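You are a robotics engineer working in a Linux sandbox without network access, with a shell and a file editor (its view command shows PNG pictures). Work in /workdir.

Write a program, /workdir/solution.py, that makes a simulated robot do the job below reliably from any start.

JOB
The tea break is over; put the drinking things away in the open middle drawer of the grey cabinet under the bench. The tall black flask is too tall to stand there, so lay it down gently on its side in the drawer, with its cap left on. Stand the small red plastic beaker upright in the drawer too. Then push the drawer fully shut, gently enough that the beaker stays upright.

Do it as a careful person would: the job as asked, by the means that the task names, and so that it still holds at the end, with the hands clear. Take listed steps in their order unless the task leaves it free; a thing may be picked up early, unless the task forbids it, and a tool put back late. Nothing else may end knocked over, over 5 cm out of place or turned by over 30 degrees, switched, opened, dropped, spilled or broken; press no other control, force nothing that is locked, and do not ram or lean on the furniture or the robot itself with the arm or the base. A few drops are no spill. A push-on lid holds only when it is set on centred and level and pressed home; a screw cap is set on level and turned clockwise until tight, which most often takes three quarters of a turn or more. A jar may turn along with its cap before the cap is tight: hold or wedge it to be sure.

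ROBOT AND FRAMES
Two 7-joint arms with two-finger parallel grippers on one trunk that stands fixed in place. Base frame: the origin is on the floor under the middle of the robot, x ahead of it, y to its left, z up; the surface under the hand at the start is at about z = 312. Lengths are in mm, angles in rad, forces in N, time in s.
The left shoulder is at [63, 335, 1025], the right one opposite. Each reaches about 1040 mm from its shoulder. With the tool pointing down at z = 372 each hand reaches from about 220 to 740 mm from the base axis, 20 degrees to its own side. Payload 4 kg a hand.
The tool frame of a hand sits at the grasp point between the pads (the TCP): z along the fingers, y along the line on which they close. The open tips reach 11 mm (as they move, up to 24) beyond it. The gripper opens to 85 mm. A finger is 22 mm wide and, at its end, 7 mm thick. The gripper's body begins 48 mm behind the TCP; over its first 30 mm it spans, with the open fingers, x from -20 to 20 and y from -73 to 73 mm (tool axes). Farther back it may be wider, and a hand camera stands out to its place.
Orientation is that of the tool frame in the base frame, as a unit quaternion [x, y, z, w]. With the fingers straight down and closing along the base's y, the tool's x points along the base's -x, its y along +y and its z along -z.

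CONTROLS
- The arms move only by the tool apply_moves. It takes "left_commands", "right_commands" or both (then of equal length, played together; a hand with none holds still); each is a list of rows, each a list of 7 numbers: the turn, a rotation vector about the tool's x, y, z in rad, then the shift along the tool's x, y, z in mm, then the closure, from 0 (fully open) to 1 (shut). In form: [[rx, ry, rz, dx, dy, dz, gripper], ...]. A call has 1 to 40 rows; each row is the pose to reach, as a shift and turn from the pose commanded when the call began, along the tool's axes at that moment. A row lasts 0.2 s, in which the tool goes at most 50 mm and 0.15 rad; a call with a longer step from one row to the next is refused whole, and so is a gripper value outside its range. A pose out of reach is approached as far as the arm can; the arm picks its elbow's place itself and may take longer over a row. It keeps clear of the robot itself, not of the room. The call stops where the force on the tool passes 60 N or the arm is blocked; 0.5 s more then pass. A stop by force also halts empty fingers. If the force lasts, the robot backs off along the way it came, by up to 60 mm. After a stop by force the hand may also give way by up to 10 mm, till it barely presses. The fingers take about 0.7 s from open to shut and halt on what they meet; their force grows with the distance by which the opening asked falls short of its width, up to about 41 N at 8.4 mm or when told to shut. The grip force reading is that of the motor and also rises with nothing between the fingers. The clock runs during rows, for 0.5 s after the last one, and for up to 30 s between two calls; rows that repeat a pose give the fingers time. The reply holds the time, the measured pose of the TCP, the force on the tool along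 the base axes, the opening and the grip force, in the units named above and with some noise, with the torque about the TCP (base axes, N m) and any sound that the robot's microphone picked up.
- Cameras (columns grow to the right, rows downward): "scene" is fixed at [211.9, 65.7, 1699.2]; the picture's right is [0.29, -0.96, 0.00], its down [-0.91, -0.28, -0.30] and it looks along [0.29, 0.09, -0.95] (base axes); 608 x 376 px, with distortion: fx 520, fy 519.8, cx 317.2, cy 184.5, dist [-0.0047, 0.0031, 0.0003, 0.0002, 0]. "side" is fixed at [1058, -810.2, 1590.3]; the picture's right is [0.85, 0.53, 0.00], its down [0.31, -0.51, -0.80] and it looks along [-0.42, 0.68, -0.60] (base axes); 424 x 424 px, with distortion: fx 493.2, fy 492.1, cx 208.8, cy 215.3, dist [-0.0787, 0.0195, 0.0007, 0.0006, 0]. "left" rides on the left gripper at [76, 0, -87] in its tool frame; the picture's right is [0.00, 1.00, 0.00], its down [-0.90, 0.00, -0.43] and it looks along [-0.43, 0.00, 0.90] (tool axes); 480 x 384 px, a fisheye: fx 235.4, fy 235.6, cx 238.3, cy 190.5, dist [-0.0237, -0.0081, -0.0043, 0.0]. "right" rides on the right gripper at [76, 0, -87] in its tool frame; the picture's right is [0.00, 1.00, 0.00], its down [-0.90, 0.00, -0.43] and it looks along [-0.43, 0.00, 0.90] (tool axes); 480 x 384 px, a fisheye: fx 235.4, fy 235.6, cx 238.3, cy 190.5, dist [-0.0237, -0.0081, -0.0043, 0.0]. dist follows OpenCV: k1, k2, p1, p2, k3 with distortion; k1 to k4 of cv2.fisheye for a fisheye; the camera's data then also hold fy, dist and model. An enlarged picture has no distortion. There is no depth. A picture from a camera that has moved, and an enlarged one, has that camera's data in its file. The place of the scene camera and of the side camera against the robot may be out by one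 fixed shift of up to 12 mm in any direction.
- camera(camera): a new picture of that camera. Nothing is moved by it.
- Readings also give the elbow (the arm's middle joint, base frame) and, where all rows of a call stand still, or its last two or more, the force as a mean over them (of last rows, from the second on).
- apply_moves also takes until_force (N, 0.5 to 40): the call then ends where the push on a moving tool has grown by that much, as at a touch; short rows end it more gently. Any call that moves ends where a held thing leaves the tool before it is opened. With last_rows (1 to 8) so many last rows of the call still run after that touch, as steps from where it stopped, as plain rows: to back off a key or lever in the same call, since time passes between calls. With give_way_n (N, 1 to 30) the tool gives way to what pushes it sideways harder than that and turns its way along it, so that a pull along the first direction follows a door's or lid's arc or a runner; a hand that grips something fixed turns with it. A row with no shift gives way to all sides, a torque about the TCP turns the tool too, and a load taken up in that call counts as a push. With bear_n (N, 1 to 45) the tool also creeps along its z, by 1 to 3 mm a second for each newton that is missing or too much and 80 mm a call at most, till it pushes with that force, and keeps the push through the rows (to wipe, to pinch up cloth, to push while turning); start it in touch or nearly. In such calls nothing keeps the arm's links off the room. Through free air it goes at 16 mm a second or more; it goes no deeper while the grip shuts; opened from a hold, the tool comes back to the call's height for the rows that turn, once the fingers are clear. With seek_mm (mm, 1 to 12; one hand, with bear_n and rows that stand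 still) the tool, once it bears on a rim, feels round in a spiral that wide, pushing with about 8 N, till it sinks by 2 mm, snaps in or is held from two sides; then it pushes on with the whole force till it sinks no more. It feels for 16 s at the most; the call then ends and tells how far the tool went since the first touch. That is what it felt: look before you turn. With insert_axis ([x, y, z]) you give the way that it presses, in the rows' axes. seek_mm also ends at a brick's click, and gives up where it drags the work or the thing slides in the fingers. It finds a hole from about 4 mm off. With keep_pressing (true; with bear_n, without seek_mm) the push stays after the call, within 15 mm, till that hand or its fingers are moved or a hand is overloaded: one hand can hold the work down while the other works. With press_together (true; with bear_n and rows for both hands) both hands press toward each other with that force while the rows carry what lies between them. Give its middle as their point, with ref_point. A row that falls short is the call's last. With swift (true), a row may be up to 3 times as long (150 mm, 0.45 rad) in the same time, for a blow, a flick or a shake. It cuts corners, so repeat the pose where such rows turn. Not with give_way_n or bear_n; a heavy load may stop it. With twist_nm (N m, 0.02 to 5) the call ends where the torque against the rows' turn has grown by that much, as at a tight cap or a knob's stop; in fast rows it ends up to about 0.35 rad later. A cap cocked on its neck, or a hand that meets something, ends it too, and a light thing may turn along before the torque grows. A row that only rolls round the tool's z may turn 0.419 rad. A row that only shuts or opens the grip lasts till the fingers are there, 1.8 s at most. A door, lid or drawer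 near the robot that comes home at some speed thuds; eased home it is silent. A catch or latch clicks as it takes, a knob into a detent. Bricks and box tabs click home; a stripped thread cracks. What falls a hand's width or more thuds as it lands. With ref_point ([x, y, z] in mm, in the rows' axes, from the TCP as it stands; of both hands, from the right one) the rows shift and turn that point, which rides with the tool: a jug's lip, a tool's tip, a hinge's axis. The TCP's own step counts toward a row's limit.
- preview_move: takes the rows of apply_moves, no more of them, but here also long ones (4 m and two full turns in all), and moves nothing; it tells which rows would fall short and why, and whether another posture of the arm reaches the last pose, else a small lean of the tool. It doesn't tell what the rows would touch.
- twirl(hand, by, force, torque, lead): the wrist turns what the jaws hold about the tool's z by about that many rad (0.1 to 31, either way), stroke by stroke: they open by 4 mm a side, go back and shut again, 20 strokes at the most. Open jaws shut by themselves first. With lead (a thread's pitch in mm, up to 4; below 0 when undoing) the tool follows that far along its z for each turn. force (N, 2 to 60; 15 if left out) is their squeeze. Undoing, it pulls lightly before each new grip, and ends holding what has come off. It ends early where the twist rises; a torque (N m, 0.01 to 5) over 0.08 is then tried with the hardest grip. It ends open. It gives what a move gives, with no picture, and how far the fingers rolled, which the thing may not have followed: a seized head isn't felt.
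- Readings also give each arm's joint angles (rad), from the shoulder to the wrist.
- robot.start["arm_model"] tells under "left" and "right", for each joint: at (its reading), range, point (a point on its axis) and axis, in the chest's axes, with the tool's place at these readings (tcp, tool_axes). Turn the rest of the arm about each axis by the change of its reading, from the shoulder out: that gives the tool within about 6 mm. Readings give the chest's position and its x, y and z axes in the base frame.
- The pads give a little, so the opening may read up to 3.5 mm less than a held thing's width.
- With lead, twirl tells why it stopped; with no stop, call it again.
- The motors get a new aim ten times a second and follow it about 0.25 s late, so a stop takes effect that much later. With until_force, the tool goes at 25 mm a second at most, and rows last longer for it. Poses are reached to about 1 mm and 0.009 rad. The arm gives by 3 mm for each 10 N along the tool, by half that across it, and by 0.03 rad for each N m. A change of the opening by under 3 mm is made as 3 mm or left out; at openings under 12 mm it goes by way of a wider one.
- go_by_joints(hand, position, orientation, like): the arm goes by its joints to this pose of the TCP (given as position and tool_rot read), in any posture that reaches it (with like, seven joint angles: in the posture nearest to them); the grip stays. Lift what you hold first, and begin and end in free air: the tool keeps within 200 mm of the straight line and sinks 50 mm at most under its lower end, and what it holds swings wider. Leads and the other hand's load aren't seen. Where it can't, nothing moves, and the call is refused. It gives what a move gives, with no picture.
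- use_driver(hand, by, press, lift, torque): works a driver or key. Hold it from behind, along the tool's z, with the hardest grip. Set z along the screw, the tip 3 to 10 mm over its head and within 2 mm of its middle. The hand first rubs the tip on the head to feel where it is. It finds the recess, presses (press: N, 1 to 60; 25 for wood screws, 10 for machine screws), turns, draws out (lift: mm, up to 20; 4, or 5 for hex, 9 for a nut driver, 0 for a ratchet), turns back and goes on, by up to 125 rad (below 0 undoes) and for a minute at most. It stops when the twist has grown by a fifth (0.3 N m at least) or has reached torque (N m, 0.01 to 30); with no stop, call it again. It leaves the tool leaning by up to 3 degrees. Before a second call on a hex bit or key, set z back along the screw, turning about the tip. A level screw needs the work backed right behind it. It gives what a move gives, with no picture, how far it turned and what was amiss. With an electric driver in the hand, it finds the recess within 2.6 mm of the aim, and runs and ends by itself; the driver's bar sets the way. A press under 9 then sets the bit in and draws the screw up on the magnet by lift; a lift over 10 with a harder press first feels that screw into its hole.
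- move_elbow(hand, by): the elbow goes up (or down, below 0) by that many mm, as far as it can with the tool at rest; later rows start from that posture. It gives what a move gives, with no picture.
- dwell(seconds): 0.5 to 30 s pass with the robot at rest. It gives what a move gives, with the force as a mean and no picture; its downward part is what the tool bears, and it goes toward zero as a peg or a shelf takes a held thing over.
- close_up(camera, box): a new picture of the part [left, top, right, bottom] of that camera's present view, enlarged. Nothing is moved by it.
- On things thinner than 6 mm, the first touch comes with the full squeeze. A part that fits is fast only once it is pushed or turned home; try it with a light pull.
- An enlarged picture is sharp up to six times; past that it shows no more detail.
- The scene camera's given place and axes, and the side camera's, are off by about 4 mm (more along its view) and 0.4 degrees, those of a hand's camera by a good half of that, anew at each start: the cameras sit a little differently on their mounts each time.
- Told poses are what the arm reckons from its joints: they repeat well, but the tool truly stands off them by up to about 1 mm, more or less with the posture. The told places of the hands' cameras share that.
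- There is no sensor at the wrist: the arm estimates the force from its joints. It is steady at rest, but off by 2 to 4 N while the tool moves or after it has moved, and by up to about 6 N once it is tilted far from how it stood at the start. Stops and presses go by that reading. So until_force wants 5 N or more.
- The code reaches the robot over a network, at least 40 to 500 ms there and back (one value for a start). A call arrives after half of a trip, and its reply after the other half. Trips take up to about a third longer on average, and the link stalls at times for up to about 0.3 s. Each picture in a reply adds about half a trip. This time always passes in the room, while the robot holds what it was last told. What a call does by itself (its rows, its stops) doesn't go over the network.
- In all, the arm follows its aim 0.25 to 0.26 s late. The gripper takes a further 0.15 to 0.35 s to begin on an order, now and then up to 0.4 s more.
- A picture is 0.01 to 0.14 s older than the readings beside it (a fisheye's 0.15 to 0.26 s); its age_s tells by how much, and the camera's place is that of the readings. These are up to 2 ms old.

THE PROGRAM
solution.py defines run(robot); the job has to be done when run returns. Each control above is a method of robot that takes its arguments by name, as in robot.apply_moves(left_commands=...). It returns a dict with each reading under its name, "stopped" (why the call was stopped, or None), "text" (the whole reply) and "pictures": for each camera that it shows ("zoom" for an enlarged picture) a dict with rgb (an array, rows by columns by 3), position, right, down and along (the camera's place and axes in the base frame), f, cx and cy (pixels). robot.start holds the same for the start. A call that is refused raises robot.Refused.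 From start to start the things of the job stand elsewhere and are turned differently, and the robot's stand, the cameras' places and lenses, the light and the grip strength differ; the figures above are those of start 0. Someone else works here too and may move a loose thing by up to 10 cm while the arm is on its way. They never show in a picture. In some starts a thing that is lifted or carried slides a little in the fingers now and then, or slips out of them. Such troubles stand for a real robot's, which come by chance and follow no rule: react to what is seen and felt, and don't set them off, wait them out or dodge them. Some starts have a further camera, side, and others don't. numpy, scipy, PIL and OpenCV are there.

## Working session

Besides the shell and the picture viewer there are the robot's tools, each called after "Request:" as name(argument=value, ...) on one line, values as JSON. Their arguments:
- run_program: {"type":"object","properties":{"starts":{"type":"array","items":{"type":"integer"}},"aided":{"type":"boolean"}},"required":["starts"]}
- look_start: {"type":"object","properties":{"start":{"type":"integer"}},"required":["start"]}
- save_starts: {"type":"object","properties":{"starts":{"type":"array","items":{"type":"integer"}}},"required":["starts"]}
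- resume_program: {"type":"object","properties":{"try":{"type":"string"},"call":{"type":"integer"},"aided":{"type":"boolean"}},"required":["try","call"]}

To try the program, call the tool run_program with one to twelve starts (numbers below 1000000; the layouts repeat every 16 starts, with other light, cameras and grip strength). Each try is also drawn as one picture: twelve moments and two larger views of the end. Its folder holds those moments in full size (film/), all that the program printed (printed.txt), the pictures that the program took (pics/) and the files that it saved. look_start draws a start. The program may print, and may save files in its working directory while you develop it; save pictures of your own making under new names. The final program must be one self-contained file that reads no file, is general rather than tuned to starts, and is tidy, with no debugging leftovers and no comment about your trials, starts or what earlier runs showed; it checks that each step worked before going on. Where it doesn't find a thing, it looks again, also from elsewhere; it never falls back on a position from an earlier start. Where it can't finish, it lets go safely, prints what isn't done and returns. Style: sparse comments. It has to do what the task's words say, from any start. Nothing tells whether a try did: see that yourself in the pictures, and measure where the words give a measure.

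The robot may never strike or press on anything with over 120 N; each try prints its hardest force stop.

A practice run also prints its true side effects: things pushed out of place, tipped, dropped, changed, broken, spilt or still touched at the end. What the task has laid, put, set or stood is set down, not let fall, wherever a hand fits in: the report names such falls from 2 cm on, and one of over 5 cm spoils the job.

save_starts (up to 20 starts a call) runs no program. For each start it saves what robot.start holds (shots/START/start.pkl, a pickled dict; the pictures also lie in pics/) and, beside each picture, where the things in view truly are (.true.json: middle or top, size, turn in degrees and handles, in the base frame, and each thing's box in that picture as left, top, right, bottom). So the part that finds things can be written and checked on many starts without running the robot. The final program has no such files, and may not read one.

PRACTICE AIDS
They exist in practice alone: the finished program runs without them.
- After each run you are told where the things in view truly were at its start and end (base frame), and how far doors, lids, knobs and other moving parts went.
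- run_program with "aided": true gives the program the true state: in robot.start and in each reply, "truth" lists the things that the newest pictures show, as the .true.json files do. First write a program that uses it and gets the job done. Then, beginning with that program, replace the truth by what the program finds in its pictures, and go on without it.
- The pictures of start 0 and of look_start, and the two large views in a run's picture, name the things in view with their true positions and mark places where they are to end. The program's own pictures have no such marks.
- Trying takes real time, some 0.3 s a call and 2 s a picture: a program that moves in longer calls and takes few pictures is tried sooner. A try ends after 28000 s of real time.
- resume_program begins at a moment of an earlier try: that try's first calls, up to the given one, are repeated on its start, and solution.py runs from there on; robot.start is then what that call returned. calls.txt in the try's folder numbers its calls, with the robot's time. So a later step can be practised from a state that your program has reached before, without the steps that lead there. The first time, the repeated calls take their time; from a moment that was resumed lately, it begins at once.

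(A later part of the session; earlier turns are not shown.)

```bash
cd /workdir; cat src/d_see.py
```

```text
# ---------------------------------------------------------------- seeing

class View:
    """One picture with its camera. Its layers are brightness, redness and the nearness of balls that hide things."""

    def __init__(self, picture, balls, hand_eye=None):
        self.picture, self.balls, self.on_hand = picture, balls, hand_eye is not None
        self.eye = hand_eye if self.on_hand else np.array(picture["position"], float)
        self.axes = np.array([picture["right"], picture["down"], picture["along"]], float).T
        self.fisheye = picture.get("model") == "fisheye"
        rgb = cv2.GaussianBlur(np.asarray(picture["rgb"], np.float32), (0, 0), 0.7)
        cover = np.full(rgb.shape[:2], 1e5, np.float32)
        if self.fisheye:
            rows, columns = np.indices(cover.shape)
            cover[np.hypot(columns - picture["cx"], rows - picture["cy"]) > picture["f"]] = 0
        rays = balls[:, :3] - self.eye
        distances = np.linalg.norm(rays, axis=1)
        for k in np.argsort(-distances):
            radius = balls[k, 3] + 0.01 * distances[k]
            if distances[k] > 1.1 * radius and rays[k] @ self.axes[:, 2] > 0.3 * radius:
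                half = np.arcsin(radius / distances[k])
                cone = heading(np.linspace(0, 2 * np.pi, 24), half - np.pi / 2) @ frame(rays[k], (0.6, 0.48, 0.64)).T
                outline = np.clip(np.column_stack(self.project(self.eye + 100 * cone)[:2]), -9000, 9000)
                mask = cv2.fillPoly(np.zeros(cover.shape, np.uint8), [outline.round().astype(np.int32)], 1)
                cover[(mask > 0) & (cover > 0)] = distances[k]
        light = rgb.mean(2) / (rgb[cover != 0].mean() + 10)
        red = np.clip((rgb[..., 0] - rgb[..., 1:].max(2)) / (rgb[..., 0] + 10), 0, 0.8)
        self.layers = np.dstack([light, red, 1 / (cover + 1)])

    def error(self, point):
        """How far the camera's data may misplace a point."""
        distance = np.linalg.norm(point - self.eye)
        return 1.5 + 0.005 * distance if self.on_hand else 10 + 0.007 * distance

    def project(self, points):
        """Columns, rows and distances."""
        picture = self.picture
        x, y, z = np.moveaxis(((points - self.eye) @ self.axes).astype(np.float32), -1, 0)
        off = np.hypot(x, y) + 1e-6
        k1, k2, k3, _, k5 = map(float, [*picture.get("dist", ()), 0, 0, 0, 0, 0][:5])
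        r = np.arctan2(off, z) if self.fisheye else off / np.maximum(z, 1)
        square = np.minimum(r * r, 1.5)
        scale = r / off * (1 + square * (k1 + square * (k2 + square * (k3 if self.fisheye else k5))))
        return (float(picture["cx"]) + float(picture["f"]) * scale * x,
                float(picture["cy"]) + float(picture.get("fy", picture["f"])) * scale * y, np.hypot(off, z))

    def read(self, columns, rows, distances):
        """Brightness, redness, and whether these spots are in sight."""
        maps = (np.float32(part).reshape(len(part), -1) for part in (columns, rows))
        values = cv2.remap(self.layers, *maps, cv2.INTER_LINEAR, borderValue=(0, 0, 1)).reshape(*columns.shape, 3)
        return values[..., 0], values[..., 1], values[..., 2] * distances < 1

    def beside(self, curves, reach):
        """What shows left and right of each piece of the curves, and the pieces' lengths in the picture."""
        u, v, distances = self.project(curves)
        du, dv, distances = np.diff(u), np.diff(v), distances[..., 1:]
        u, v, length = u[..., 1:] - du / 2, v[..., 1:] - dv / 2, np.hypot(du, dv) + 1e-3
        step = np.maximum(reach * float(self.picture["f"]) / distances, 1.2) / length
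        return (self.read(u + dv * step, v - du * step, distances),
                self.read(u - dv * step, v + du * step, distances), length)


def soft(contrast, scale):
    return contrast / (np.abs(contrast) + scale)


def climb(score, guess, spread, reaches, rng, count=120):
    """Random search round a guess; reach tells the score how far off an edge may still lie."""
    guess, spread = np.array(guess, float), np.array(spread, float)
    for reach in np.geomspace(*reaches, 10):
        trials = guess + spread * rng.normal(size=(count, len(guess)))
        best = trials[np.argsort(-score(trials, float(reach)))[:count // 10]]
        guess, spread = best.mean(0), 0.4 * spread + 0.6 * best.std(0)
    return guess


def peaks(spots, values, apart, count):
    """Indices of the best values whose spots lie apart."""
    found, values = [], values.copy()
    while len(found) < count and values.max() > -1e9:
        found.append(values.argmax())
        values[np.linalg.norm(spots - spots[found[-1]], axis=1) < apart] = -np.inf
    return found


# Straight pieces of one half of the open gripper's outline as its camera sees it, in the tool frame.
GRIPPER = np.array([
    [(11, -48.4, 8.3), (11, -43.2, 9.1)], [(11, -43.2, 9.1), (-11, -43.2, 14.1)],
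    [(-11, -43.2, 14.1), (-11, -43.2, -24.6)], [(19.4, -31.2, -47.1), (19.4, -20.3, -60.2)],
    [(3.3, -17.1, -44.4), (3.6, -9.6, -44.4)], [(3.6, -9.6, -44.4), (-0.6, 0, -44.4)],
])


def fit_mount(shots, rng):
    """Where a hand's camera sits in the tool frame, from (picture, tool axes) with the fingers open."""
    lines = np.linspace(*np.vstack([GRIPPER, GRIPPER * (1, -1, 1)]).transpose(1, 0, 2), 7, axis=1)
    views = [View(picture, np.zeros((0, 4)), rot @ MOUNT) for picture, rot in shots]
    spread = np.array([2.0, 2.0, 3.0])

    def score(trials, reach):
        total = -0.005 * ((trials / spread) ** 2).sum(1)
        for view, (_, rot) in zip(views, shots):
            left, right, _ = view.beside((lines - trials[:, None, None]) @ rot.T, reach)
            total += np.abs(soft(left[0] - right[0], 0.2).mean(2)).mean(1)
        return total

    return MOUNT + climb(score, np.zeros(3), 1.5 * spread, (3.0, 0.5), rng)


FLASK_OUTLINE = np.array([(0, 34), (207, 34), (237, 23.2), (266, 23.7)])  # height and radius
LEAST_FLASK_FIT = 0.45


def flask_silhouettes(feet, axes, eye):
    """Closed curves with their inside on the left, for many places."""
    eye_height = ((eye - feet) * axes).sum(1, keepdims=True)
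    toward = eye - feet - eye_height * axes
    eye_radius = np.linalg.norm(toward, axis=1, keepdims=True) + 1e-6
    basis = np.stack([toward / eye_radius, np.cross(axes, toward / eye_radius), axes], 1)
    h, r = FLASK_OUTLINE.T
    grazing = np.arccos(np.clip((r[:-1] + np.diff(r) / np.diff(h) * (eye_height - h[:-1])) / eye_radius, -1, 1))
    corners = np.hstack([np.pi * (eye_height < h[0]), np.repeat(grazing, 2, 1), np.pi * (eye_height > h[-1])])
    pieces = np.full(2 * len(h) - 1, 1)
    pieces[[0, -1]], pieces[1::2] = 5, np.diff(h) // 14 + 1
    steps = np.interp(np.arange(pieces.sum() + 1), np.r_[0, pieces.cumsum()], np.arange(2 * len(h)))
    blend = np.maximum(0, 1 - np.abs(steps - np.arange(2 * len(h))[:, None]))
    blend = np.hstack([blend, blend[:, -2::-1]])
    angle = corners @ blend * np.where(np.arange(blend.shape[1]) < len(steps), 1, -1)
    height, radius = np.repeat(h, 2) @ blend, np.repeat(r, 2) @ blend
    own = np.broadcast_arrays(radius * np.cos(angle), radius * np.sin(angle), height)
    return feet[:, None] + np.stack(own, -1) @ basis


def match_flask(view, feet, axes, reach):
    """How well the flask would fit the picture at each place, and which share of it is in sight."""
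    curves = flask_silhouettes(feet, axes, view.eye)
    (light, _, inside), (light_out, _, outside), length = view.beside(curves, reach)
    deeper = view.beside(curves, max(reach, 9.0))[0][0]
    fit = soft(light_out - light, 0.15) * np.clip(1.6 - 2 * deeper, 0, 1)
    weight = np.sqrt(length)
    shown = weight * (inside & outside)
    return (fit * shown).sum(1) / (shown + 0.1 * weight).sum(1), shown.sum(1) / weight.sum(1)


def fit_flask(views, place, spread, reach, rng, axes=np.eye(3)):
    """The place near this one that fits the pictures best, and how well.

    spread gives the shifts along and the turns round axes that are tried.
    """
    centre = middle(FLASK, place)
    shares = np.array([match_flask(view, place.foot[None], place.axis[None], reach)[1][0] for view in views])
    weights = (shares > 0.2) * shares / np.array([view.error(centre) for view in views]) ** 2
    if not weights.any():
        return place, 0.0
    weights = weights / weights.sum()

    def places(trials):
        ways = turn(trials[:, 3:] @ axes.T) @ place.axis
        return centre + trials[:, :3] @ axes.T - ways * FLASK.height / 2, ways

    def score(trials, reach):
        feet, ways = places(trials)
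        return sum(weight * match_flask(view, feet, ways, max(reach, 0.4 * view.error(centre)))[0]
                   for view, weight in zip(views, weights) if weight > 0.02)

    ends = np.array([climb(score, np.zeros(6), spread, (first, 1.0), rng) for first in (reach, reach / 3)])
    fits = score(ends, 2.0)
    return Place(*(part[fits.argmax()] for part in places(ends))), float(fits.max())


def find_hold(views, p, rot, held, seen, rng):
    """The flask's place in the frame of the tool that holds it."""
    slides, tilts = grid(np.arange(-40, 121, 5), np.radians(np.arange(-42, 43, 3))).T
    axes = turn(np.outer(tilts, (0, 1, 0))) @ held.axis
    feet = -(FLASK_GRIP + slides)[:, None] * axes
    fits = sum(match_flask(view, p + feet @ rot.T, axes @ rot.T, 5.0)[0] / view.error(p) for view in views)
    found = [fit_flask(views, Place(p + rot @ foot, rot @ axis), (4, 1.5, 4, 0, 0.04, 0.01), 6.0, rng, rot)
             for foot, axis in (seen, (feet[fits.argmax()], axes[fits.argmax()]))]
    place, fit = found[found[1][1] > found[0][1] + 0.08]
    return Place((place.foot - p) @ rot, place.axis @ rot) if fit > 0.35 else seen


def spots_to_try(room, in_drawer, step, near):
    x0, x1, y0, y1 = room.area(in_drawer)
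    spots = grid(np.arange(x0, x1, step), np.arange(y0, y1, step))
    return spots if near is None else spots[np.linalg.norm(spots - room.to_room(near)[:2], axis=1) < 170]


def search_flask(views, room, state, rng, near=None):
    """The best place for the flask in this state, and how well it fits."""
    spots = spots_to_try(room, state.in_drawer, 9 if state.stance else 13, near and middle(FLASK, near))
    angles = np.radians(np.arange(0, 360, 360 if state.stance else 12))
    feet, axes = lay_out(FLASK, room, state, np.repeat(spots, len(angles), 0), np.tile(angles, len(spots)))
    values = np.zeros(len(feet))
    for view, part in product(views, np.array_split(np.arange(len(feet)), len(feet) // 2000 + 1)):
        fit, shown = match_flask(view, feet[part], axes[part], 8.0 if state.stance and view.on_hand else 12.0)
        values[part] += fit * np.sqrt(shown)
    guesses = [Place(feet[k], axes[k]) for k in peaks(feet, values, 30, 3)] + [near] * (near is not None)
    spread = (7, 7, 0, 0, 0, 0 if state.stance else 0.1)
    return max((fit_flask(views, guess, spread, 10.0, rng) for guess in guesses), key=lambda found: found[1])


# The beaker's wall flares by FLARE per mm of height; its radii are given as at the foot. Its lip is pale.
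FLARE, OUTSIDE, MOUTH, LIP, LIP_HEIGHT = 0.07, 38.6, 35.2, 40.0, 57.0
STANCES = (UPRIGHT, LYING, UPENDED)
LEAST_BEAKER_FIT = 0.72


def red_spots(views, room, levels, near=None):
    """Where the beaker's middle may be, the likeliest first."""
    spots = [spots_to_try(room, in_drawer, 8, near) for in_drawer in levels]
    spots = np.vstack([middle(BEAKER, lay_out(BEAKER, room, State(in_drawer, UPRIGHT), part, 0 * part[:, 0]))
                       for in_drawer, part in zip(levels, spots)])
    probes = np.vstack([radius * heading(np.arange(12) * np.pi / 6) for radius in (14, 34, 80)])
    values = np.zeros(len(spots))
    for view in views:
        _, red, shown = view.read(*view.project(spots[:, None] + probes))
        values += (red * shown) @ np.repeat((0.5, 0.5, -1), 12) / 12
    return [spots[k] for k in peaks(spots, values, 90, 2) if values[k] > 0.12]


def beaker_parts(feet, axes, eye, rays):
    """For each place and each ray: whether it meets the red part, whether the lip, and how squarely."""
    start, axes, top = np.float32(eye - feet), np.float32(axes), BEAKER.height
    height, rise = (start * axes).sum(1, keepdims=True), axes @ rays.T + 1e-9
    a, b = np.maximum(1 - rise ** 2, 1e-6), start @ rays.T - height * rise
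    c = (start ** 2).sum(1, keepdims=True) - height ** 2

    def least_radius(low, high):
        h = np.clip(height - b / a * rise, low, high)
        t = (h - height) / rise
        return np.sqrt(np.abs(c + t * (2 * b + a * t))) - FLARE * h

    into_mouth = (height > top) & (least_radius(top, top) < MOUTH)
    before_lip = into_mouth | (height < LIP_HEIGHT) & (least_radius(0, LIP_HEIGHT) < OUTSIDE)
    lip = (least_radius(LIP_HEIGHT, top) < LIP) & ~before_lip
    floor = (least_radius(0, 0) < OUTSIDE) & (into_mouth | (height < 0))
    facing = np.where(floor, np.abs(rise), np.sqrt(np.maximum(0, a - (a * c - b * b) / BEAKER.radius ** 2)))
    return (least_radius(0, top) < OUTSIDE) & ~lip, lip, facing


def patch(view, room, centre):
    """Rays that reach the surroundings of this point, their brightness and redness, and the share of its core in sight."""
    offsets = grid(*[np.arange(-76, 76, 2.5)] * 2)
    offsets = offsets[np.hypot(*offsets.T) < 76]
    points = centre + offsets @ frame(centre - view.eye, (0.6, 0.48, 0.64))[:, :2].T
    light, red, shown = (part[0] for part in view.read(*view.project(points[None])))
    rays = unit(points - view.eye)
    if centre[2] < WALL_TOP:
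        crossings = view.eye + rays[:, None] / rays[:, None, 2:] * (np.c_[[WALL_TOP, PANEL_TOP, BENCH_Z]] - view.eye[2])
        free = box_distance(room.to_room(crossings), FURNITURE[:1] + room.drawer_boxes(room.gap))
        shown &= free.min(1) > view.error(centre)
    return np.float32(rays[shown]), light[shown], red[shown], shown[np.hypot(*offsets.T) < 48].mean()


def fit_beaker(view, room, centre, rng, last=None):
    """For each stance, the place near this point that fits the picture best, and how well; None if too little shows."""
    rays, light, red, share = patch(view, room, centre)
    if share < 0.55:
        return None
    in_drawer = centre[2] < WALL_TOP
    red = red - red.mean()
    pale = np.clip(light / np.percentile(light, 75), 0.9, 1.6) * (not in_drawer)
    found = []
    for stance in STANCES:
        def places(trials):
            return lay_out(BEAKER, room, State(in_drawer, stance), trials[:, :2], trials[:, 2])

        def score(trials, _=None):
            body, lip, facing = beaker_parts(*places(trials), view.eye, rays)
            # Seen at a slant, the glossy wall mirrors its surroundings; in the drawer these are white.
            model = body * np.minimum(0.75, (0.05 if in_drawer else 0.3) + 0.85 * facing) + lip * np.float32(0.1)
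            misfit = ((model - model.mean(1, keepdims=True) - red) ** 2).sum(1) / (red @ red + 0.002 * len(red))
            return 1 - misfit + 0.3 * (lip @ (pale - pale.mean())) / (lip.sum(1) + 60)

        x, y, _ = room.to_room(centre)
        shifts = np.arange(-24, 25, 6 if stance else 8)
        trials = grid(x + shifts, y + shifts, np.radians(np.arange(0, 360, 360 if stance else 30)))
        guesses = list(trials[peaks(heading(trials[:, 2]), score(trials), 0.9, 3)])
        if last and state_of(last).stance == stance:
            guesses.append((*room.to_room(middle(BEAKER, last))[:2], np.arctan2(*last.axis[1::-1]) - room.yaw))
        ends = np.array([climb(score, guess, (4, 4, 0.2), (1, 1), rng, 40) for guess in guesses])
        fits = score(ends)
        found.append((Place(*(part[fits.argmax()] for part in places(ends))), float(fits.max())))
    return found


# Straight edges: their ends in the room frame, how surely their left side is the brighter one when
# seen from their right and from their left, and how far the two shades reach. The first
# RIDING of them move with the drawer, and their x counts from its front.
RIDING = 9
EDGES = [
    ((20, -OUTER_HALF, WALL_TOP), (330, -OUTER_HALF, WALL_TOP), 1, 1, 20),
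    ((330, OUTER_HALF, WALL_TOP), (20, OUTER_HALF, WALL_TOP), 1, 1, 20),
    ((330, -INNER_HALF, WALL_TOP), (35, -INNER_HALF, WALL_TOP), 0.8, 0.5, 5),
    ((35, INNER_HALF, WALL_TOP), (330, INNER_HALF, WALL_TOP), 0.8, 0.5, 5),
    ((0, PANEL_HALF, PANEL_TOP), (0, -PANEL_HALF, PANEL_TOP), 1, 0.8, 20),
    ((PANEL, -PANEL_HALF, PANEL_TOP), (PANEL, PANEL_HALF, PANEL_TOP), 1, 0, 8),
    ((INNER_FRONT, -INNER_HALF, WALL_TOP), (INNER_FRONT, INNER_HALF, WALL_TOP), 0.6, 0, 5),
    ((0, -PANEL_HALF, PANEL_TOP), (PANEL, -PANEL_HALF, PANEL_TOP), 0.7, 0.5, 12),
    ((PANEL, PANEL_HALF, PANEL_TOP), (0, PANEL_HALF, PANEL_TOP), 0.7, 0.5, 12),
    ((0, -160, PANEL_TOP + 3), (0, 160, PANEL_TOP + 3), 0, 0.8, 20),
    ((0, -210, 470), (0, -210, 595), 0.7, 0.7, 20),
    ((0, 210, 595), (0, 210, 470), 0.7, 0.7, 20),
] + [((BENCH_EDGE, y, BENCH_Z), (BENCH_EDGE, y - 300, BENCH_Z), 0.7, -0.5, 12) for y in (200, 500, 800)]
PIVOT = 200.0  # a trial room is x, y, yaw and gap, with x and y taken this far behind the drawer's front


def match_room(view, trials, reach):
    """How well the edges would fit the picture for each trial room, and which share of them is in sight."""
    starts, ends, from_right, from_left, margins = (np.array(column) for column in zip(*EDGES))
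    points = np.tile(np.linspace(starts, ends, 11, axis=1) - (PIVOT, 0, 0), (len(trials), 1, 1, 1))
    points[:, RIDING:, :, 0] += trials[:, 3, None, None]
    points = points @ turn(-UP * trials[:, 2:3])[:, None] + (trials[:, :3] * (1, 1, 0))[:, None, None]
    side = np.cross(points[:, :, 1] - points[:, :, 0], view.eye - points[:, :, 0])[..., 2]
    left, right, _ = view.beside(points, np.minimum(reach, margins)[:, None])
    weights = np.where(side > 0, from_left, from_right)[..., None] * (left[2] & right[2])
    return (soft(left[0] - right[0], 0.2) * weights).mean((1, 2)), np.abs(weights).mean((1, 2))


def trial_room(x, y, yaw, gap):
    return Room(*((x, y) + (gap - PIVOT) * heading(yaw)[:2]), yaw, gap)


def fit_room(views, room, spread, rng):
    """The room near this one that fits the pictures best, and how well."""
    pivot = room.to_base((PIVOT - room.gap, 0, WALL_TOP))
    errors = np.array([view.error(pivot) for view in views])
    weights = errors ** -2 / (errors ** -2).sum()

    def score(trials, reach):
        return sum(weight * match_room(view, trials, max(reach, 0.4 * error))[0]
                   for view, weight, error in zip(views, weights, errors))

    scale = np.array([1, 1, 0.003, 1.5])
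    best = climb(score, (*pivot[:2], room.yaw, room.gap), spread * scale, (spread, 3.0), rng)
    # Parallel edges are easily mistaken for each other, so slide the drawer's front, then the cabinet's face.
    for way in ((*heading(best[2])[:2], 0, -1), (0, 0, 0, 1)):
        trials = best + np.outer(np.arange(-3.5 * spread, 3.5 * spread, 2), way)
        votes = sum(maximum_filter1d(match_room(view, trials, 3.0)[0], int(error / 4) * 2 + 1)
                    for view, error in zip(views, errors))
        best = trials[(votes + score(trials, 3.0)).argmax()]
    best = climb(score, best, 2.5 * scale, (3.0, 2.0), rng)
    shown = weights @ [match_room(view, best[None], 3.0)[1][0] for view in views]
    return trial_room(*best), float(score(best[None], 3.0)[0] / (shown + 0.1))


def search_room(views, rng):
    """Looks for a bright patch of the drawer's size, then for the edges round it."""
    spots = grid(np.arange(0, 1101, 25), np.arange(-1000, 1001, 25), [DRAWER_Z + 40])
    probes = np.vstack([radius * heading(np.arange(12) * np.pi / 6) for radius in (60, 130, 310)])
    values = np.zeros(len(spots))
    for view in views:
        light, _, shown = view.read(*view.project(spots[:, None] + probes))
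        light = np.log(light + 0.3) * shown
        inner, outer = (light[:, part].sum(1) / (shown[:, part].sum(1) + 0.01) for part in (slice(24), slice(24, 36)))
        values += (inner - outer) * shown[:, :24].mean(1) * shown[:, 24:].mean(1)
    found = []
    for k in peaks(spots, values, 150, 4):
        trials = grid(np.arange(-75, 76, 25), np.arange(-75, 76, 25), np.arange(72) * np.pi / 36, [390])
        trials[:, :2] += spots[k, :2]
        fits = sum(match_room(view, trials, 16.0)[0] for view in views)
        for best in trials[peaks(heading(trials[:, 2]), fits, 0.5, 2)]:
            gaps = grid(*best[:3, None], np.arange(300, 461, 8))
            best = gaps[sum(match_room(view, gaps, 12.0)[0] for view in views).argmax()]
            found.append(fit_room(views, trial_room(*best), 12.0, rng))
    return max(found, key=lambda room: room[1])
```

```bash
cd /workdir; cat src/z_log.py src/y_drop.py src/y_b.py; ls runs | tail -20; cat dev/ed.py; cat dev/t_cover.py; cat dev/data.py
```

```text
# ---- development wrapper
import inspect, pickle, time
np.set_printoptions(precision=1, suppress=True, linewidth=250, legacy='1.25')
KEEP = ('black flask', 'red beaker', 'flask cap', 'middle grey cabinet drawer', 'middle grey cabinet drawer inside')
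NOTES = []
open_inject = ''


class Logged:
    def __init__(s, robot):
        s.r, s.start, s.Refused, s.log = robot, robot.start, robot.Refused, []
        s.state = robot.start
        s.truth = {t['name']: t for t in robot.start.get('truth', [])}

    def __getattr__(s, name):
        def call(**arguments):
            tag = '/'.join(f.function for f in inspect.stack(0)[1:9][::-1] if f.function in TAGS)
            try:
                reply = getattr(s.r, name)(**arguments)
            except s.Refused as e:
                print('REFUSED', len(s.log), tag, str(e)[:100]); raise
            if 'left_position' in reply:
                s.state = reply
                if reply['stopped'] or reply.get('heard'):
                    odd = 'as much as was asked' not in str(reply['stopped']) and reply.get('heard') != 'click' or tag.split('/')[-1] not in ('set_down', 'shut')
                    (print if odd else lambda *a: NOTES.append(' '.join(map(str, a))))(' ', len(s.log), tag, reply['clock'], str(reply['stopped'])[:130], reply.get('heard'))
            s.truth.update({t['name']: t for t in reply.get('truth', [])})
            s.log.append(dict(name=name, args=arguments, tag=tag, pictures=reply.get('pictures'), text=reply.get('text') if reply.get('stopped') or reply.get('heard') else None,
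                              state={k: v for k, v in s.state.items() if k not in ('pictures', 'truth', 'text', 'arm_model')},
                              truth={t['name']: t for t in reply.get('truth', []) if t['name'] in KEEP}))
            return reply
        return call


TAGS = ('survey', 'find', 'track', 'check_way', 'go_by_joints', 'has_slid', 'pick', 'put', 'put_back', 'set_down', 'shut', 'use', 'travel', 'back_off', 'grip', 'check_both')
_run = run


def run(robot):
    R = Logged(robot)

    def note(thing, place, text):
        who = [f.function for f in inspect.stack(0)[1:8]]
        t = R.truth.get('black flask' if thing is FLASK else 'red beaker')
        head = f"{len(R.log)} {'/'.join(w for w in who[::-1] if w in TAGS)} {thing.name}"
        if place is None:
            return NOTES.append(f"{head} NONE {text}")
        e = (middle(thing, place) - t['centre']).round(0) if t else middle(thing, place).round(0)
        tilt = np.degrees(np.arccos(np.clip(place.axis[2], -1, 1)))
        bad = t and (np.linalg.norm(e) > 25 or abs(tilt - t['tilt']) > 25)
        NOTES.append(f"{head} {[int(v) for v in state_of(place)]} {text} err {e} tilt {tilt:.0f}/{t and t['tilt']} {'BAD' if bad else ''}")

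    _see, _fit, _search, _slid = Job.see, fit_beaker, search_flask, Job.has_slid
    FITS = []

    def see(self, thing, *a, **k):
        FITS.clear(); t0 = time.process_time()
        place = _see(self, thing, *a, **k)
        note(thing, place, f"fits {FITS} t {time.process_time() - t0:.1f}")
        return place

    def fit(*a):
        found = _fit(*a)
        FITS.append(found and [round(f, 2) for _, f in found])
        return found

    def search(*a):
        found = _search(*a)
        FITS.append(round(found[1], 2))
        return found

    def slid(self):
        result = _slid(self)
        if self.load.thing is FLASK:
            p, rot = self.pose(self.load.hand)
            note(FLASK, Place(p + rot @ self.load.seen.foot, rot @ self.load.seen.axis), f"slid {result}")
        return result
    Job.see, Job.has_slid = see, slid
    globals().update(fit_beaker=fit, search_flask=search)
    exec(open_inject, globals())
    try:
        _run(R)
    finally:
        open('notes.txt', 'w').write('\n'.join(NOTES) + '\n')
        pickle.dump(dict(start=robot.start, log=R.log), open('log.pkl', 'wb'))
open_inject = '''
WHAT = {WHAT}
_follow = Job.follow
def follow(self, hand, route):
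    rng = np.random.default_rng(int(abs(self.robot.start['right_position'][0]) * 10 + abs(self.robot.start['left_position'][1]) * 1000))
    if not self.load or self.load.thing.name not in WHAT or hasattr(self, 'dropped_' + self.load.thing.name):
        yield from _follow(self, hand, route)
        return
    thing = self.load.thing
    where = rng.choice(WHAT[thing.name])
    steps = _follow(self, hand, route)
    if where == 'drawer':
        yield from steps
        self.shift(hand, UP * -130)
    elif where == 'way':
        for _ in zip(range(rng.integers(1, 5)), steps):
            yield
    else:
        p = self.room.to_room(self.pose(hand)[0])
        self.shift(hand, self.room.axes @ (rng.uniform(80, 170) - p[0], rng.uniform(-40, 40), 0))
    if where != 'way':
        p, rot = self.pose(hand)
        space = self.space(hand, thing)
        for _ in range(60):
            new = turn(heading(rng.uniform(0, 6.28)) * rng.uniform(0.8, 1.3)) @ rot
            q, ok = self.arms[hand].solve(self.joints(hand)[None], p, new, 12)
            if ok[0] and space.clearance(q, self.tool_balls(hand))[0] > 5 and np.abs(q - self.joints(hand)).max() < 1.6:
                self.glide(hand, [(p, new)], 10)
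                break
    setattr(self, 'dropped_' + thing.name, True)
    opening, self.load = self.load.grasp.opening, None
    self.grip(hand, opening if thing is FLASK else 50)
    self.robot.dwell(seconds=2)
    self.robot.camera(camera='scene'); self.robot.camera(camera=other_hand(hand))
    t = self.robot.truth['black flask' if thing is FLASK else 'red beaker']
    print('DROP', thing.name, where, self.room.to_room(t['centre']).round(0), 'tilt', t['tilt'], 'yaw', t['yaw'] - 45)
    raise Setback('rig drop')
Job.follow = follow
'''.replace('{WHAT}', repr(DROPS))
DROPS = {'beaker': ['bench', 'way', 'drawer']}
018_start76
018_start77
018_start78
018_start79
019_start74
019_start80
019_start81
019_start82
019_start83
019_start84
019_start85
019_start86
020_start41
020_start42
020_start56
020_start66
020_start67
020_start69
020_start77
020_start82
def sub(path, old, new):
    path='/workdir/src/'+path
    s=open(path).read(); assert s.count(old)==1,(path,old,s.count(old)); open(path,'w').write(s.replace(old,new))
def between(path, a, b, new):
    path='/workdir/src/'+path
    s=open(path).read(); assert s.count(a)==1,(a,s.count(a)); i=s.index(a); j=s.index(b,i+1) if b else len(s); open(path,'w').write(s[:i]+new+s[j:])
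from data import *
import types,sys,time
np.set_printoptions(precision=2,suppress=True,linewidth=250,legacy='1.25')
S=types.ModuleType('S'); exec('\n\n'.join(open(f'/workdir/src/{n}.py').read() for n in('a_head','b_arm','c_plan','d_see','e_body','f_job')),S.__dict__)
from per import room_of
def job_of(r):
    d=log(r); j=S.Job.__new__(S.Job); st=[e for e in d['log'] if e['tag'].startswith('survey')][-1]['state']
    j.state=st; j.rng=np.random.default_rng(0); j.arms={h:S.Arm(d['start'],h) for h in S.HANDS}; j.load=None
    r0=room_of(d['start']); j.room=S.Room(*r0.origin[:2],r0.yaw,400.); j.active='left'; j.booked=None; j.places={}
    j.parking={h:j.joints(h) for h in S.HANDS}; return j
def put(j,thing,state,xy,a):
    f,ax=S.lay_out(thing,j.room,state,np.array([xy],float),np.array([a],float)); j.places[thing]=S.Place(f[0],ax[0]); return j.places[thing]
if __name__=='__main__':
    thing={'b':S.BEAKER,'f':S.FLASK}[sys.argv[1]]; state=S.State(bool(int(sys.argv[2])),int(sys.argv[3])); n=int(sys.argv[4])
    rng=np.random.default_rng(1); R=runs('017*')+runs('018*7[59]'); out=[]
    for i in range(n):
        j=job_of(R[i%len(R)])
        if thing is S.BEAKER: fl=put(j,S.FLASK,S.State(True,0),(-206,-65),0)
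        else: fl=put(j,S.BEAKER,S.State(False,1),rng.uniform((60,0),(200,350)),0)
        while True:
            xy=rng.uniform(*(((-325,-120),(-40,120)) if state.in_drawer else ((20,-30),(220,350)))); a=rng.uniform(0,6.28)
            pl=put(j,thing,state,xy,a); b=S.thing_balls(thing,pl)
            if (S.ball_distance(b[:,:3],S.thing_balls(S.other_thing(thing),fl))-b[:,3]).min()>-8 and (S.box_distance(j.room.to_room(b[:,:3]),S.FURNITURE[1:]+j.room.drawer_boxes(400)[:5])-b[:,3]).min()>-6: break
        t=time.time(); res='NONE'
        for goal in [S.stowed(thing)]+S.ON_BENCH[:2-(state.stance==1)]:
            p=j.plan_pick(thing,goal)
            if p: res=f'{tuple(map(int,goal))} {p[0][0].hand} grasp {p[1].cost:.1f} cost {p[0][0].cost:.1f}'; break
        print(R[i%len(R)][-2:],xy.round(0),int(np.degrees(a)),res,'%.0fs'%(time.time()-t),flush=True)
from lib import *
import os
def runs(pattern='*'):
    return sorted(p[:-8] for p in glob.glob(f'/workdir/runs/{pattern}/log.pkl'))
def log(path): return pickle.load(open(path+'/log.pkl','rb'))
def pics(d,tag=None,cam=None):
    for k,e in enumerate(d['log']):
        if e['pictures'] and (tag is None or e['tag']==tag):
            for c,p in e['pictures'].items():
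                if cam is None or c in cam: yield k,e,c,p
def sheet(ims,n,out='m.png',s=1):
    ims=[cv2.resize(i,None,fx=s,fy=s,interpolation=cv2.INTER_AREA) if s!=1 else i for i in ims]
    w=max(i.shape[1] for i in ims); h=max(i.shape[0] for i in ims)
    m=np.zeros((h*((len(ims)+n-1)//n),w*n,3),np.uint8)
    for k,i in enumerate(ims): m[(k//n)*h:(k//n)*h+i.shape[0],(k%n)*w:(k%n)*w+i.shape[1]]=i if i.ndim==3 else i[...,None]
    Image.fromarray(m).save('/workdir/dev/'+out)
def bright(rgb,g=0.6): return (255*(rgb/255.)**g).astype(np.uint8)
```

```bash
cd /workdir; cat runs/020_start42/printed.txt | head -30; cat runs/020_start42/notes.txt | head -30; cat dev/trace.py; cat dev/t_slip.py
```

```text
The flask needs another go: it slid in the fingers.
The flask needs another go: the way is no longer clear.
The flask needs another go: the way is no longer clear.
The flask needs another go: the way is no longer clear.
The flask needs another go: the way is no longer clear.
The flask needs another go: the way is no longer clear.
The flask needs another go: the way is no longer clear.
The flask needs another go: the way is no longer clear.
The flask needs another go: the way is no longer clear.
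The flask needs another go: the way is no longer clear.
Not done: laying the flask in the drawer, standing the beaker in the drawer, shutting the drawer (the flask could not be put in the drawer).
The hand could not be cleared: the way is no longer clear.
13 find flask [0, 1] fits [0.58, 0.19, 0.15, 0.16] t 7.5 err [-0. -1.  2.] tilt 0/0 
15 find beaker [0, 1] fits [[1.05, 0.77, 0.73], [0.98, 0.74, 0.64]] t 1.2 err [-3.  1.  0.] tilt 0/0 
15 find flask [0, 1] fits [0.58, 0.19, 0.15, 0.16] t 7.3 err [-0. -1.  2.] tilt 0/0 
23 pick/track flask [0, 1] fits [0.61] t 0.3 err [-1.  2.  2.] tilt 0/0 
27 pick/check_way/track beaker [0, 1] fits [[0.98, 0.66, 0.62], [1.04, 0.76, 0.72]] t 1.1 err [2. 6. 0.] tilt 0/0 
29 pick/track flask [0, 1] fits [0.61] t 0.2 err [-1.  1.  2.] tilt 0/0 
33 pick/check_way/track beaker [0, 1] fits [[0.98, 0.6, 0.6], [1.04, 0.76, 0.73]] t 1.0 err [3. 6. 0.] tilt 0/0 
35 pick/track flask [0, 1] fits [0.52] t 0.3 err [-1.  2.  2.] tilt 0/0 
40 pick flask [0, 1] slid False err [-1. -2. -6.] tilt 1/0 
42 put/track beaker [0, 1] fits [[1.05, 0.76, 0.72], [1.03, 0.72, 0.71]] t 1.1 err [-3.  1.  0.] tilt 0/0 
46 put/travel flask [0, 1] slid True err [ 2. -3. -2.] tilt 12/12 
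52 put/track beaker [0, 1] fits [[1.04, 0.76, 0.73], [1.03, 0.7, 0.71]] t 1.0 err [-3.  1.  0.] tilt 0/0 
56 put/travel flask [0, 1] slid False err [ 0. -0. -3.] tilt 13/13 
60 put/travel flask [0, 1] slid False err [ 2. -0. -4.] tilt 5/5 
64 put/travel flask [0, 1] slid False err [ 2. -2. -4.] tilt 6/5 
68 put/travel flask [0, 1] slid False err [ 3. -1. -4.] tilt 1/3 
71 put/check_way/track beaker [0, 1] fits [[-31.85, -11.93, -33.5], [1.04, 0.76, 0.73], [0.7, 0.48, 0.46]] t 1.5 err [-3.  1.  0.] tilt 0/0 
74 put/track beaker [0, 1] fits [[-24.58, -14.7, -23.82], [1.04, 0.76, 0.73], [0.7, 0.48, 0.46]] t 1.4 err [-3.  1.  0.] tilt 0/0 
78 put/travel flask [0, 1] slid False err [ 4. -2. -2.] tilt 4/4 
82 put/travel flask [0, 1] slid False err [ 4. -3. -2.] tilt 9/6 
86 put/travel flask [0, 1] slid False err [ 3. -2. -3.] tilt 12/10 
90 put/travel flask [0, 1] slid False err [ 1. -1. -4.] tilt 2/3 
93 put/check_way/track beaker [0, 1] fits [[-34.92, -33.79, -41.15], [1.04, 0.76, 0.73], [1.04, 0.78, 0.77]] t 1.4 err [-3.  1.  0.] tilt 0/0 
96 put/track beaker [0, 1] fits [[-39.65, -32.25, -42.11], [1.04, 0.76, 0.73], [1.04, 0.78, 0.77]] t 1.3 err [-3.  1.  0.] tilt 0/0 
100 put/travel flask [0, 1] slid False err [ 2. -2. -3.] tilt 14/12 
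104 put/travel flask [0, 1] slid False err [ 2. -4. -2.] tilt 9/6 
109 put/travel flask [0, 1] slid False err [ 4. -2. -2.] tilt 12/10 
113 put/travel flask [0, 1] slid False err [ 4. -2. -2.] tilt 2/3 
115 put/check_way/track beaker [0, 0] fits [[-1.11, 0.83, -0.56], [1.04, 0.76, 0.73]] t 0.8 err [-59.  -1.   8.] tilt 90/0 BAD
117 put/track beaker [0, 0] fits [[0.03, 0.84, 0.83], [1.04, 0.76, 0.73]] t 0.9 err [-63.  10.   8.] tilt 90/0 BAD
from per import *
d=log('/workdir/runs/'+sys.argv[1]); rm=room_of(d['start']); a,b=map(int,sys.argv[2:4])
for k,e in list(enumerate(d['log']))[a:b]:
    st=e['state']; ar=e['args']; h=ar.get('hand') or ar.get('camera') or [x for x in ar if 'commands' in x][0].split('_')[0]
    if e['name'] in ('camera','close_up'):
        T=e['truth']; f=lambda n:(f"{n.split()[1]} {rm.to_room(T[n]['centre']).round(0)} t{T[n].get('tilt')}" if n in T else '')
        print(k,'cam',h,e['tag'],f('black flask'),f('red beaker'),T.get('middle grey cabinet drawer',{}).get('centre') and rm.to_room(T['middle grey cabinet drawer']['centre']).round(0)[0])
    else:
        p,R=pose(st,h); print(k,e['name'][:5],h,e['tag'],st['clock'],rm.to_room(p).round(0),'z',(R[:,2]@rm.axes).round(2),'w',st[h+'_width'],'g',st[h+'_finger_force'],'F',st[h+'_wrist_force'],'STOP' if st['stopped'] else '',st.get('heard') or '')
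from per import *
for r in runs(sys.argv[1]):
    d=log(r); out=[]; base=None
    for k,e in enumerate(d['log']):
        st=e['state']
        for h in S.HANDS:
            w=st[h+'_width']
            if 0.8<w<16 and 'shut' not in e['tag'] and 'red beaker' in e['truth']:
                p,R=pose(st,h); t=e['truth']['red beaker']; o=(np.array(t['centre'])-p)@R
                s=f"{o[0]:.0f},{abs(o[1]):.0f},{o[2]:.0f} w{w:.1f}"
                if not out or out[-1]!=s: out.append(s)
        if st.get('stopped') and 'left the tool' in st['stopped'] and e['name']!='camera' and e['name']!='close_up': out.append('SLIP')
    print(r[-11:],' | '.join(out))
```

```bash
cd /workdir; ls runs/020_start42 runs/020_start42/film; cat runs/020_start42/calls.txt | head -60 | cut -c1-150
```

```text
runs/020_start42:
calls.txt
film
film.png
log.pkl
notes.txt
pics
printed.txt
solution.py

runs/020_start42/film:
00_0s.png
01_49s.png
02_86s.png
03_102s.png
04_128s.png
05_155s.png
06_182s.png
07_215s.png
08_231s.png
09_248s.png
10_265s.png
11_273s.png
1 2.2 s apply_moves
2 3.9 s apply_moves
3 11.5 s go_by_joints
4 14.6 s go_by_joints
5 17.7 s go_by_joints
6 20.0 s go_by_joints
7 22.2 s go_by_joints
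8 24.4 s go_by_joints
9 26.6 s go_by_joints
10 26.8 s camera
11 27.0 s camera
12 27.3 s camera
13 27.6 s camera
14 35.9 s close_up
15 36.7 s close_up
16 48.7 s go_by_joints
17 51.2 s go_by_joints
18 53.0 s go_by_joints
19 55.6 s go_by_joints
20 57.3 s go_by_joints
21 58.9 s go_by_joints
22 60.2 s go_by_joints
23 60.3 s camera
24 60.8 s camera
25 61.1 s camera
26 61.4 s close_up
27 62.1 s close_up
28 66.3 s apply_moves
29 66.5 s camera
30 66.9 s camera
31 67.1 s camera
32 67.4 s close_up
33 67.9 s close_up
34 71.5 s apply_moves
35 71.6 s camera
36 75.0 s apply_moves
37 76.9 s apply_moves
38 77.0 s camera
39 77.2 s camera
40 77.5 s camera
41 77.9 s close_up
42 78.6 s close_up
43 85.5 s apply_moves
44 85.6 s camera
45 85.9 s camera
46 86.1 s camera
47 87.8 s apply_moves
48 87.9 s camera
49 88.1 s camera
50 88.3 s camera
51 88.6 s close_up
52 89.2 s close_up
53 93.8 s apply_moves
54 94.0 s camera
55 94.2 s camera
56 94.4 s camera
57 96.5 s apply_moves
58 96.7 s camera
59 96.9 s camera
60 97.1 s camera
```

```bash
cd /workdir/dev; python trace.py 020_start42 34 76 | cut -c1-200
```

```text
34 cam right pick/track flask [ 12. 346. 911.] t0 beaker [218. 318. 814.] t0 -200.0
35 apply right pick/grip 75.0 [ 11. 347. 912.] z [ 0.43  0.9  -0.  ] w 68.5 g 31.8 F [0.0, -2.3, -0.4]  
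36 apply right pick 76.9 [ 11. 347. 961.] z [ 0.43  0.9  -0.  ] w 68.5 g 31.7 F [0.9, -0.2, -4.0]  
37 cam scene pick/has_slid flask [ 11. 346. 961.] t0 beaker [218. 318. 814.] t0 -200.0
38 cam left pick/has_slid flask [ 12. 347. 961.] t0 beaker [218. 318. 814.] t0 -200.0
39 cam right pick/has_slid flask [ 12. 347. 961.] t0 beaker [218. 318. 814.] t0 -200.0
40 cam left put/track flask [ 12. 347. 961.] t0 beaker [218. 318. 814.] t0 -200.0
41 cam scene put/track flask [ 12. 347. 961.] t0 beaker [218. 318. 814.] t0 -200.0
42 apply right put/travel 85.5 [  43.  240. 1014.] z [ 0.51  0.84 -0.18] w 67.6 g 31.4 F [0.0, -0.6, -3.1]  
43 cam scene put/travel/has_slid flask [ 28. 236. 952.] t12 beaker [218. 318. 814.] t0 -200.0
44 cam left put/travel/has_slid flask [ 29. 235. 951.] t12 beaker [218. 318. 814.] t0 -200.0
45 cam right put/travel/has_slid flask [ 28. 236. 951.] t12 beaker [218. 318. 814.] t0 -200.0
46 apply right put/travel/back_off 87.8 [  44.  240. 1054.] z [ 0.51  0.84 -0.18] w 67.6 g 31.1 F [3.2, 0.2, -2.5]  
47 cam scene put/track flask [ 29. 235. 991.] t12 beaker [218. 318. 814.] t0 -200.0
48 cam left put/track flask [ 29. 235. 991.] t12 beaker [218. 318. 814.] t0 -200.0
49 cam right put/track flask [ 29. 235. 991.] t12 beaker [218. 318. 814.] t0 -200.0
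50 cam left put/track flask [ 29. 235. 991.] t12 beaker [218. 318. 814.] t0 -200.0
51 cam scene put/track flask [ 29. 235. 991.] t12 beaker [218. 318. 814.] t0 -200.0
52 apply right put/travel 93.8 [  45.  255. 1070.] z [ 0.56  0.83 -0.04] w 67.6 g 31.0 F [0.5, -1.1, -2.8]  
53 cam scene put/travel/has_slid flask [  32.  261. 1006.] t13 beaker [218. 318. 814.] t0 -200.0
54 cam left put/travel/has_slid flask [  31.  262. 1006.] t13 beaker [218. 318. 814.] t0 -200.0
55 cam right put/travel/has_slid flask [  31.  262. 1006.] t13 beaker [218. 318. 814.] t0 -200.0
56 apply right put/travel 96.5 [  49.  192. 1086.] z [ 0.68  0.73 -0.07] w 67.2 g 29.5 F [-1.0, -0.5, -2.5]  
57 cam scene put/travel/has_slid flask [  42.  192. 1022.] t5 beaker [218. 318. 814.] t0 -200.0
58 cam left put/travel/has_slid flask [  42.  192. 1022.] t5 beaker [218. 318. 814.] t0 -200.0
59 cam right put/travel/has_slid flask [  42.  192. 1022.] t5 beaker [218. 318. 814.] t0 -200.0
60 apply right put/travel 99.2 [  58.  160. 1098.] z [0.72 0.69 0.01] w 67.2 g 29.2 F [0.6, -3.0, -2.0]  
61 cam scene put/travel/has_slid flask [  62.  158. 1033.] t5 beaker [218. 318. 814.] t0 -200.0
62 cam left put/travel/has_slid flask [  62.  158. 1033.] t5 beaker [218. 318. 814.] t0 -200.0
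63 cam right put/travel/has_slid flask [  62.  158. 1034.] t5 beaker [218. 318. 814.] t0 -200.0
64 apply right put/travel 101.9 [  70.  149. 1031.] z [ 0.77  0.64 -0.  ] w 67.2 g 29.4 F [-1.2, -3.0, -2.6]  
65 cam scene put/travel/has_slid flask [ 70. 148. 966.] t3 beaker [218. 318. 814.] t0 -200.0
66 cam left put/travel/has_slid flask [ 70. 148. 967.] t3 beaker [218. 318. 814.] t0 -200.0
67 cam right put/travel/has_slid flask [ 70. 148. 967.] t3 beaker [218. 318. 814.] t0 -200.0
68 cam right put/check_way/track flask [ 70. 149. 967.] t3 beaker [218. 318. 814.] t0 -200.0
69 cam left put/check_way/track flask [ 70. 149. 967.] t3 beaker [218. 318. 814.] t0 -200.0
70 cam scene put/check_way/track flask [ 70. 149. 967.] t3 beaker [218. 318. 814.] t0 -200.0
71 cam right put/track flask [ 70. 149. 967.] t3 beaker [218. 318. 814.] t0 -200.0
72 cam left put/track flask [ 70. 149. 967.] t3 beaker [218. 318. 814.] t0 -200.0
73 cam scene put/track flask [ 70. 149. 967.] t3 beaker [218. 318. 814.] t0 -200.0
74 apply right put/travel 111.5 [  66.  122. 1089.] z [0.79 0.61 0.02] w 67.2 g 29.3 F [1.3, -1.0, -3.1]  
75 cam scene put/travel/has_slid flask [  68.  122. 1025.] t4 beaker [218. 318. 814.] t0 -200.0
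```

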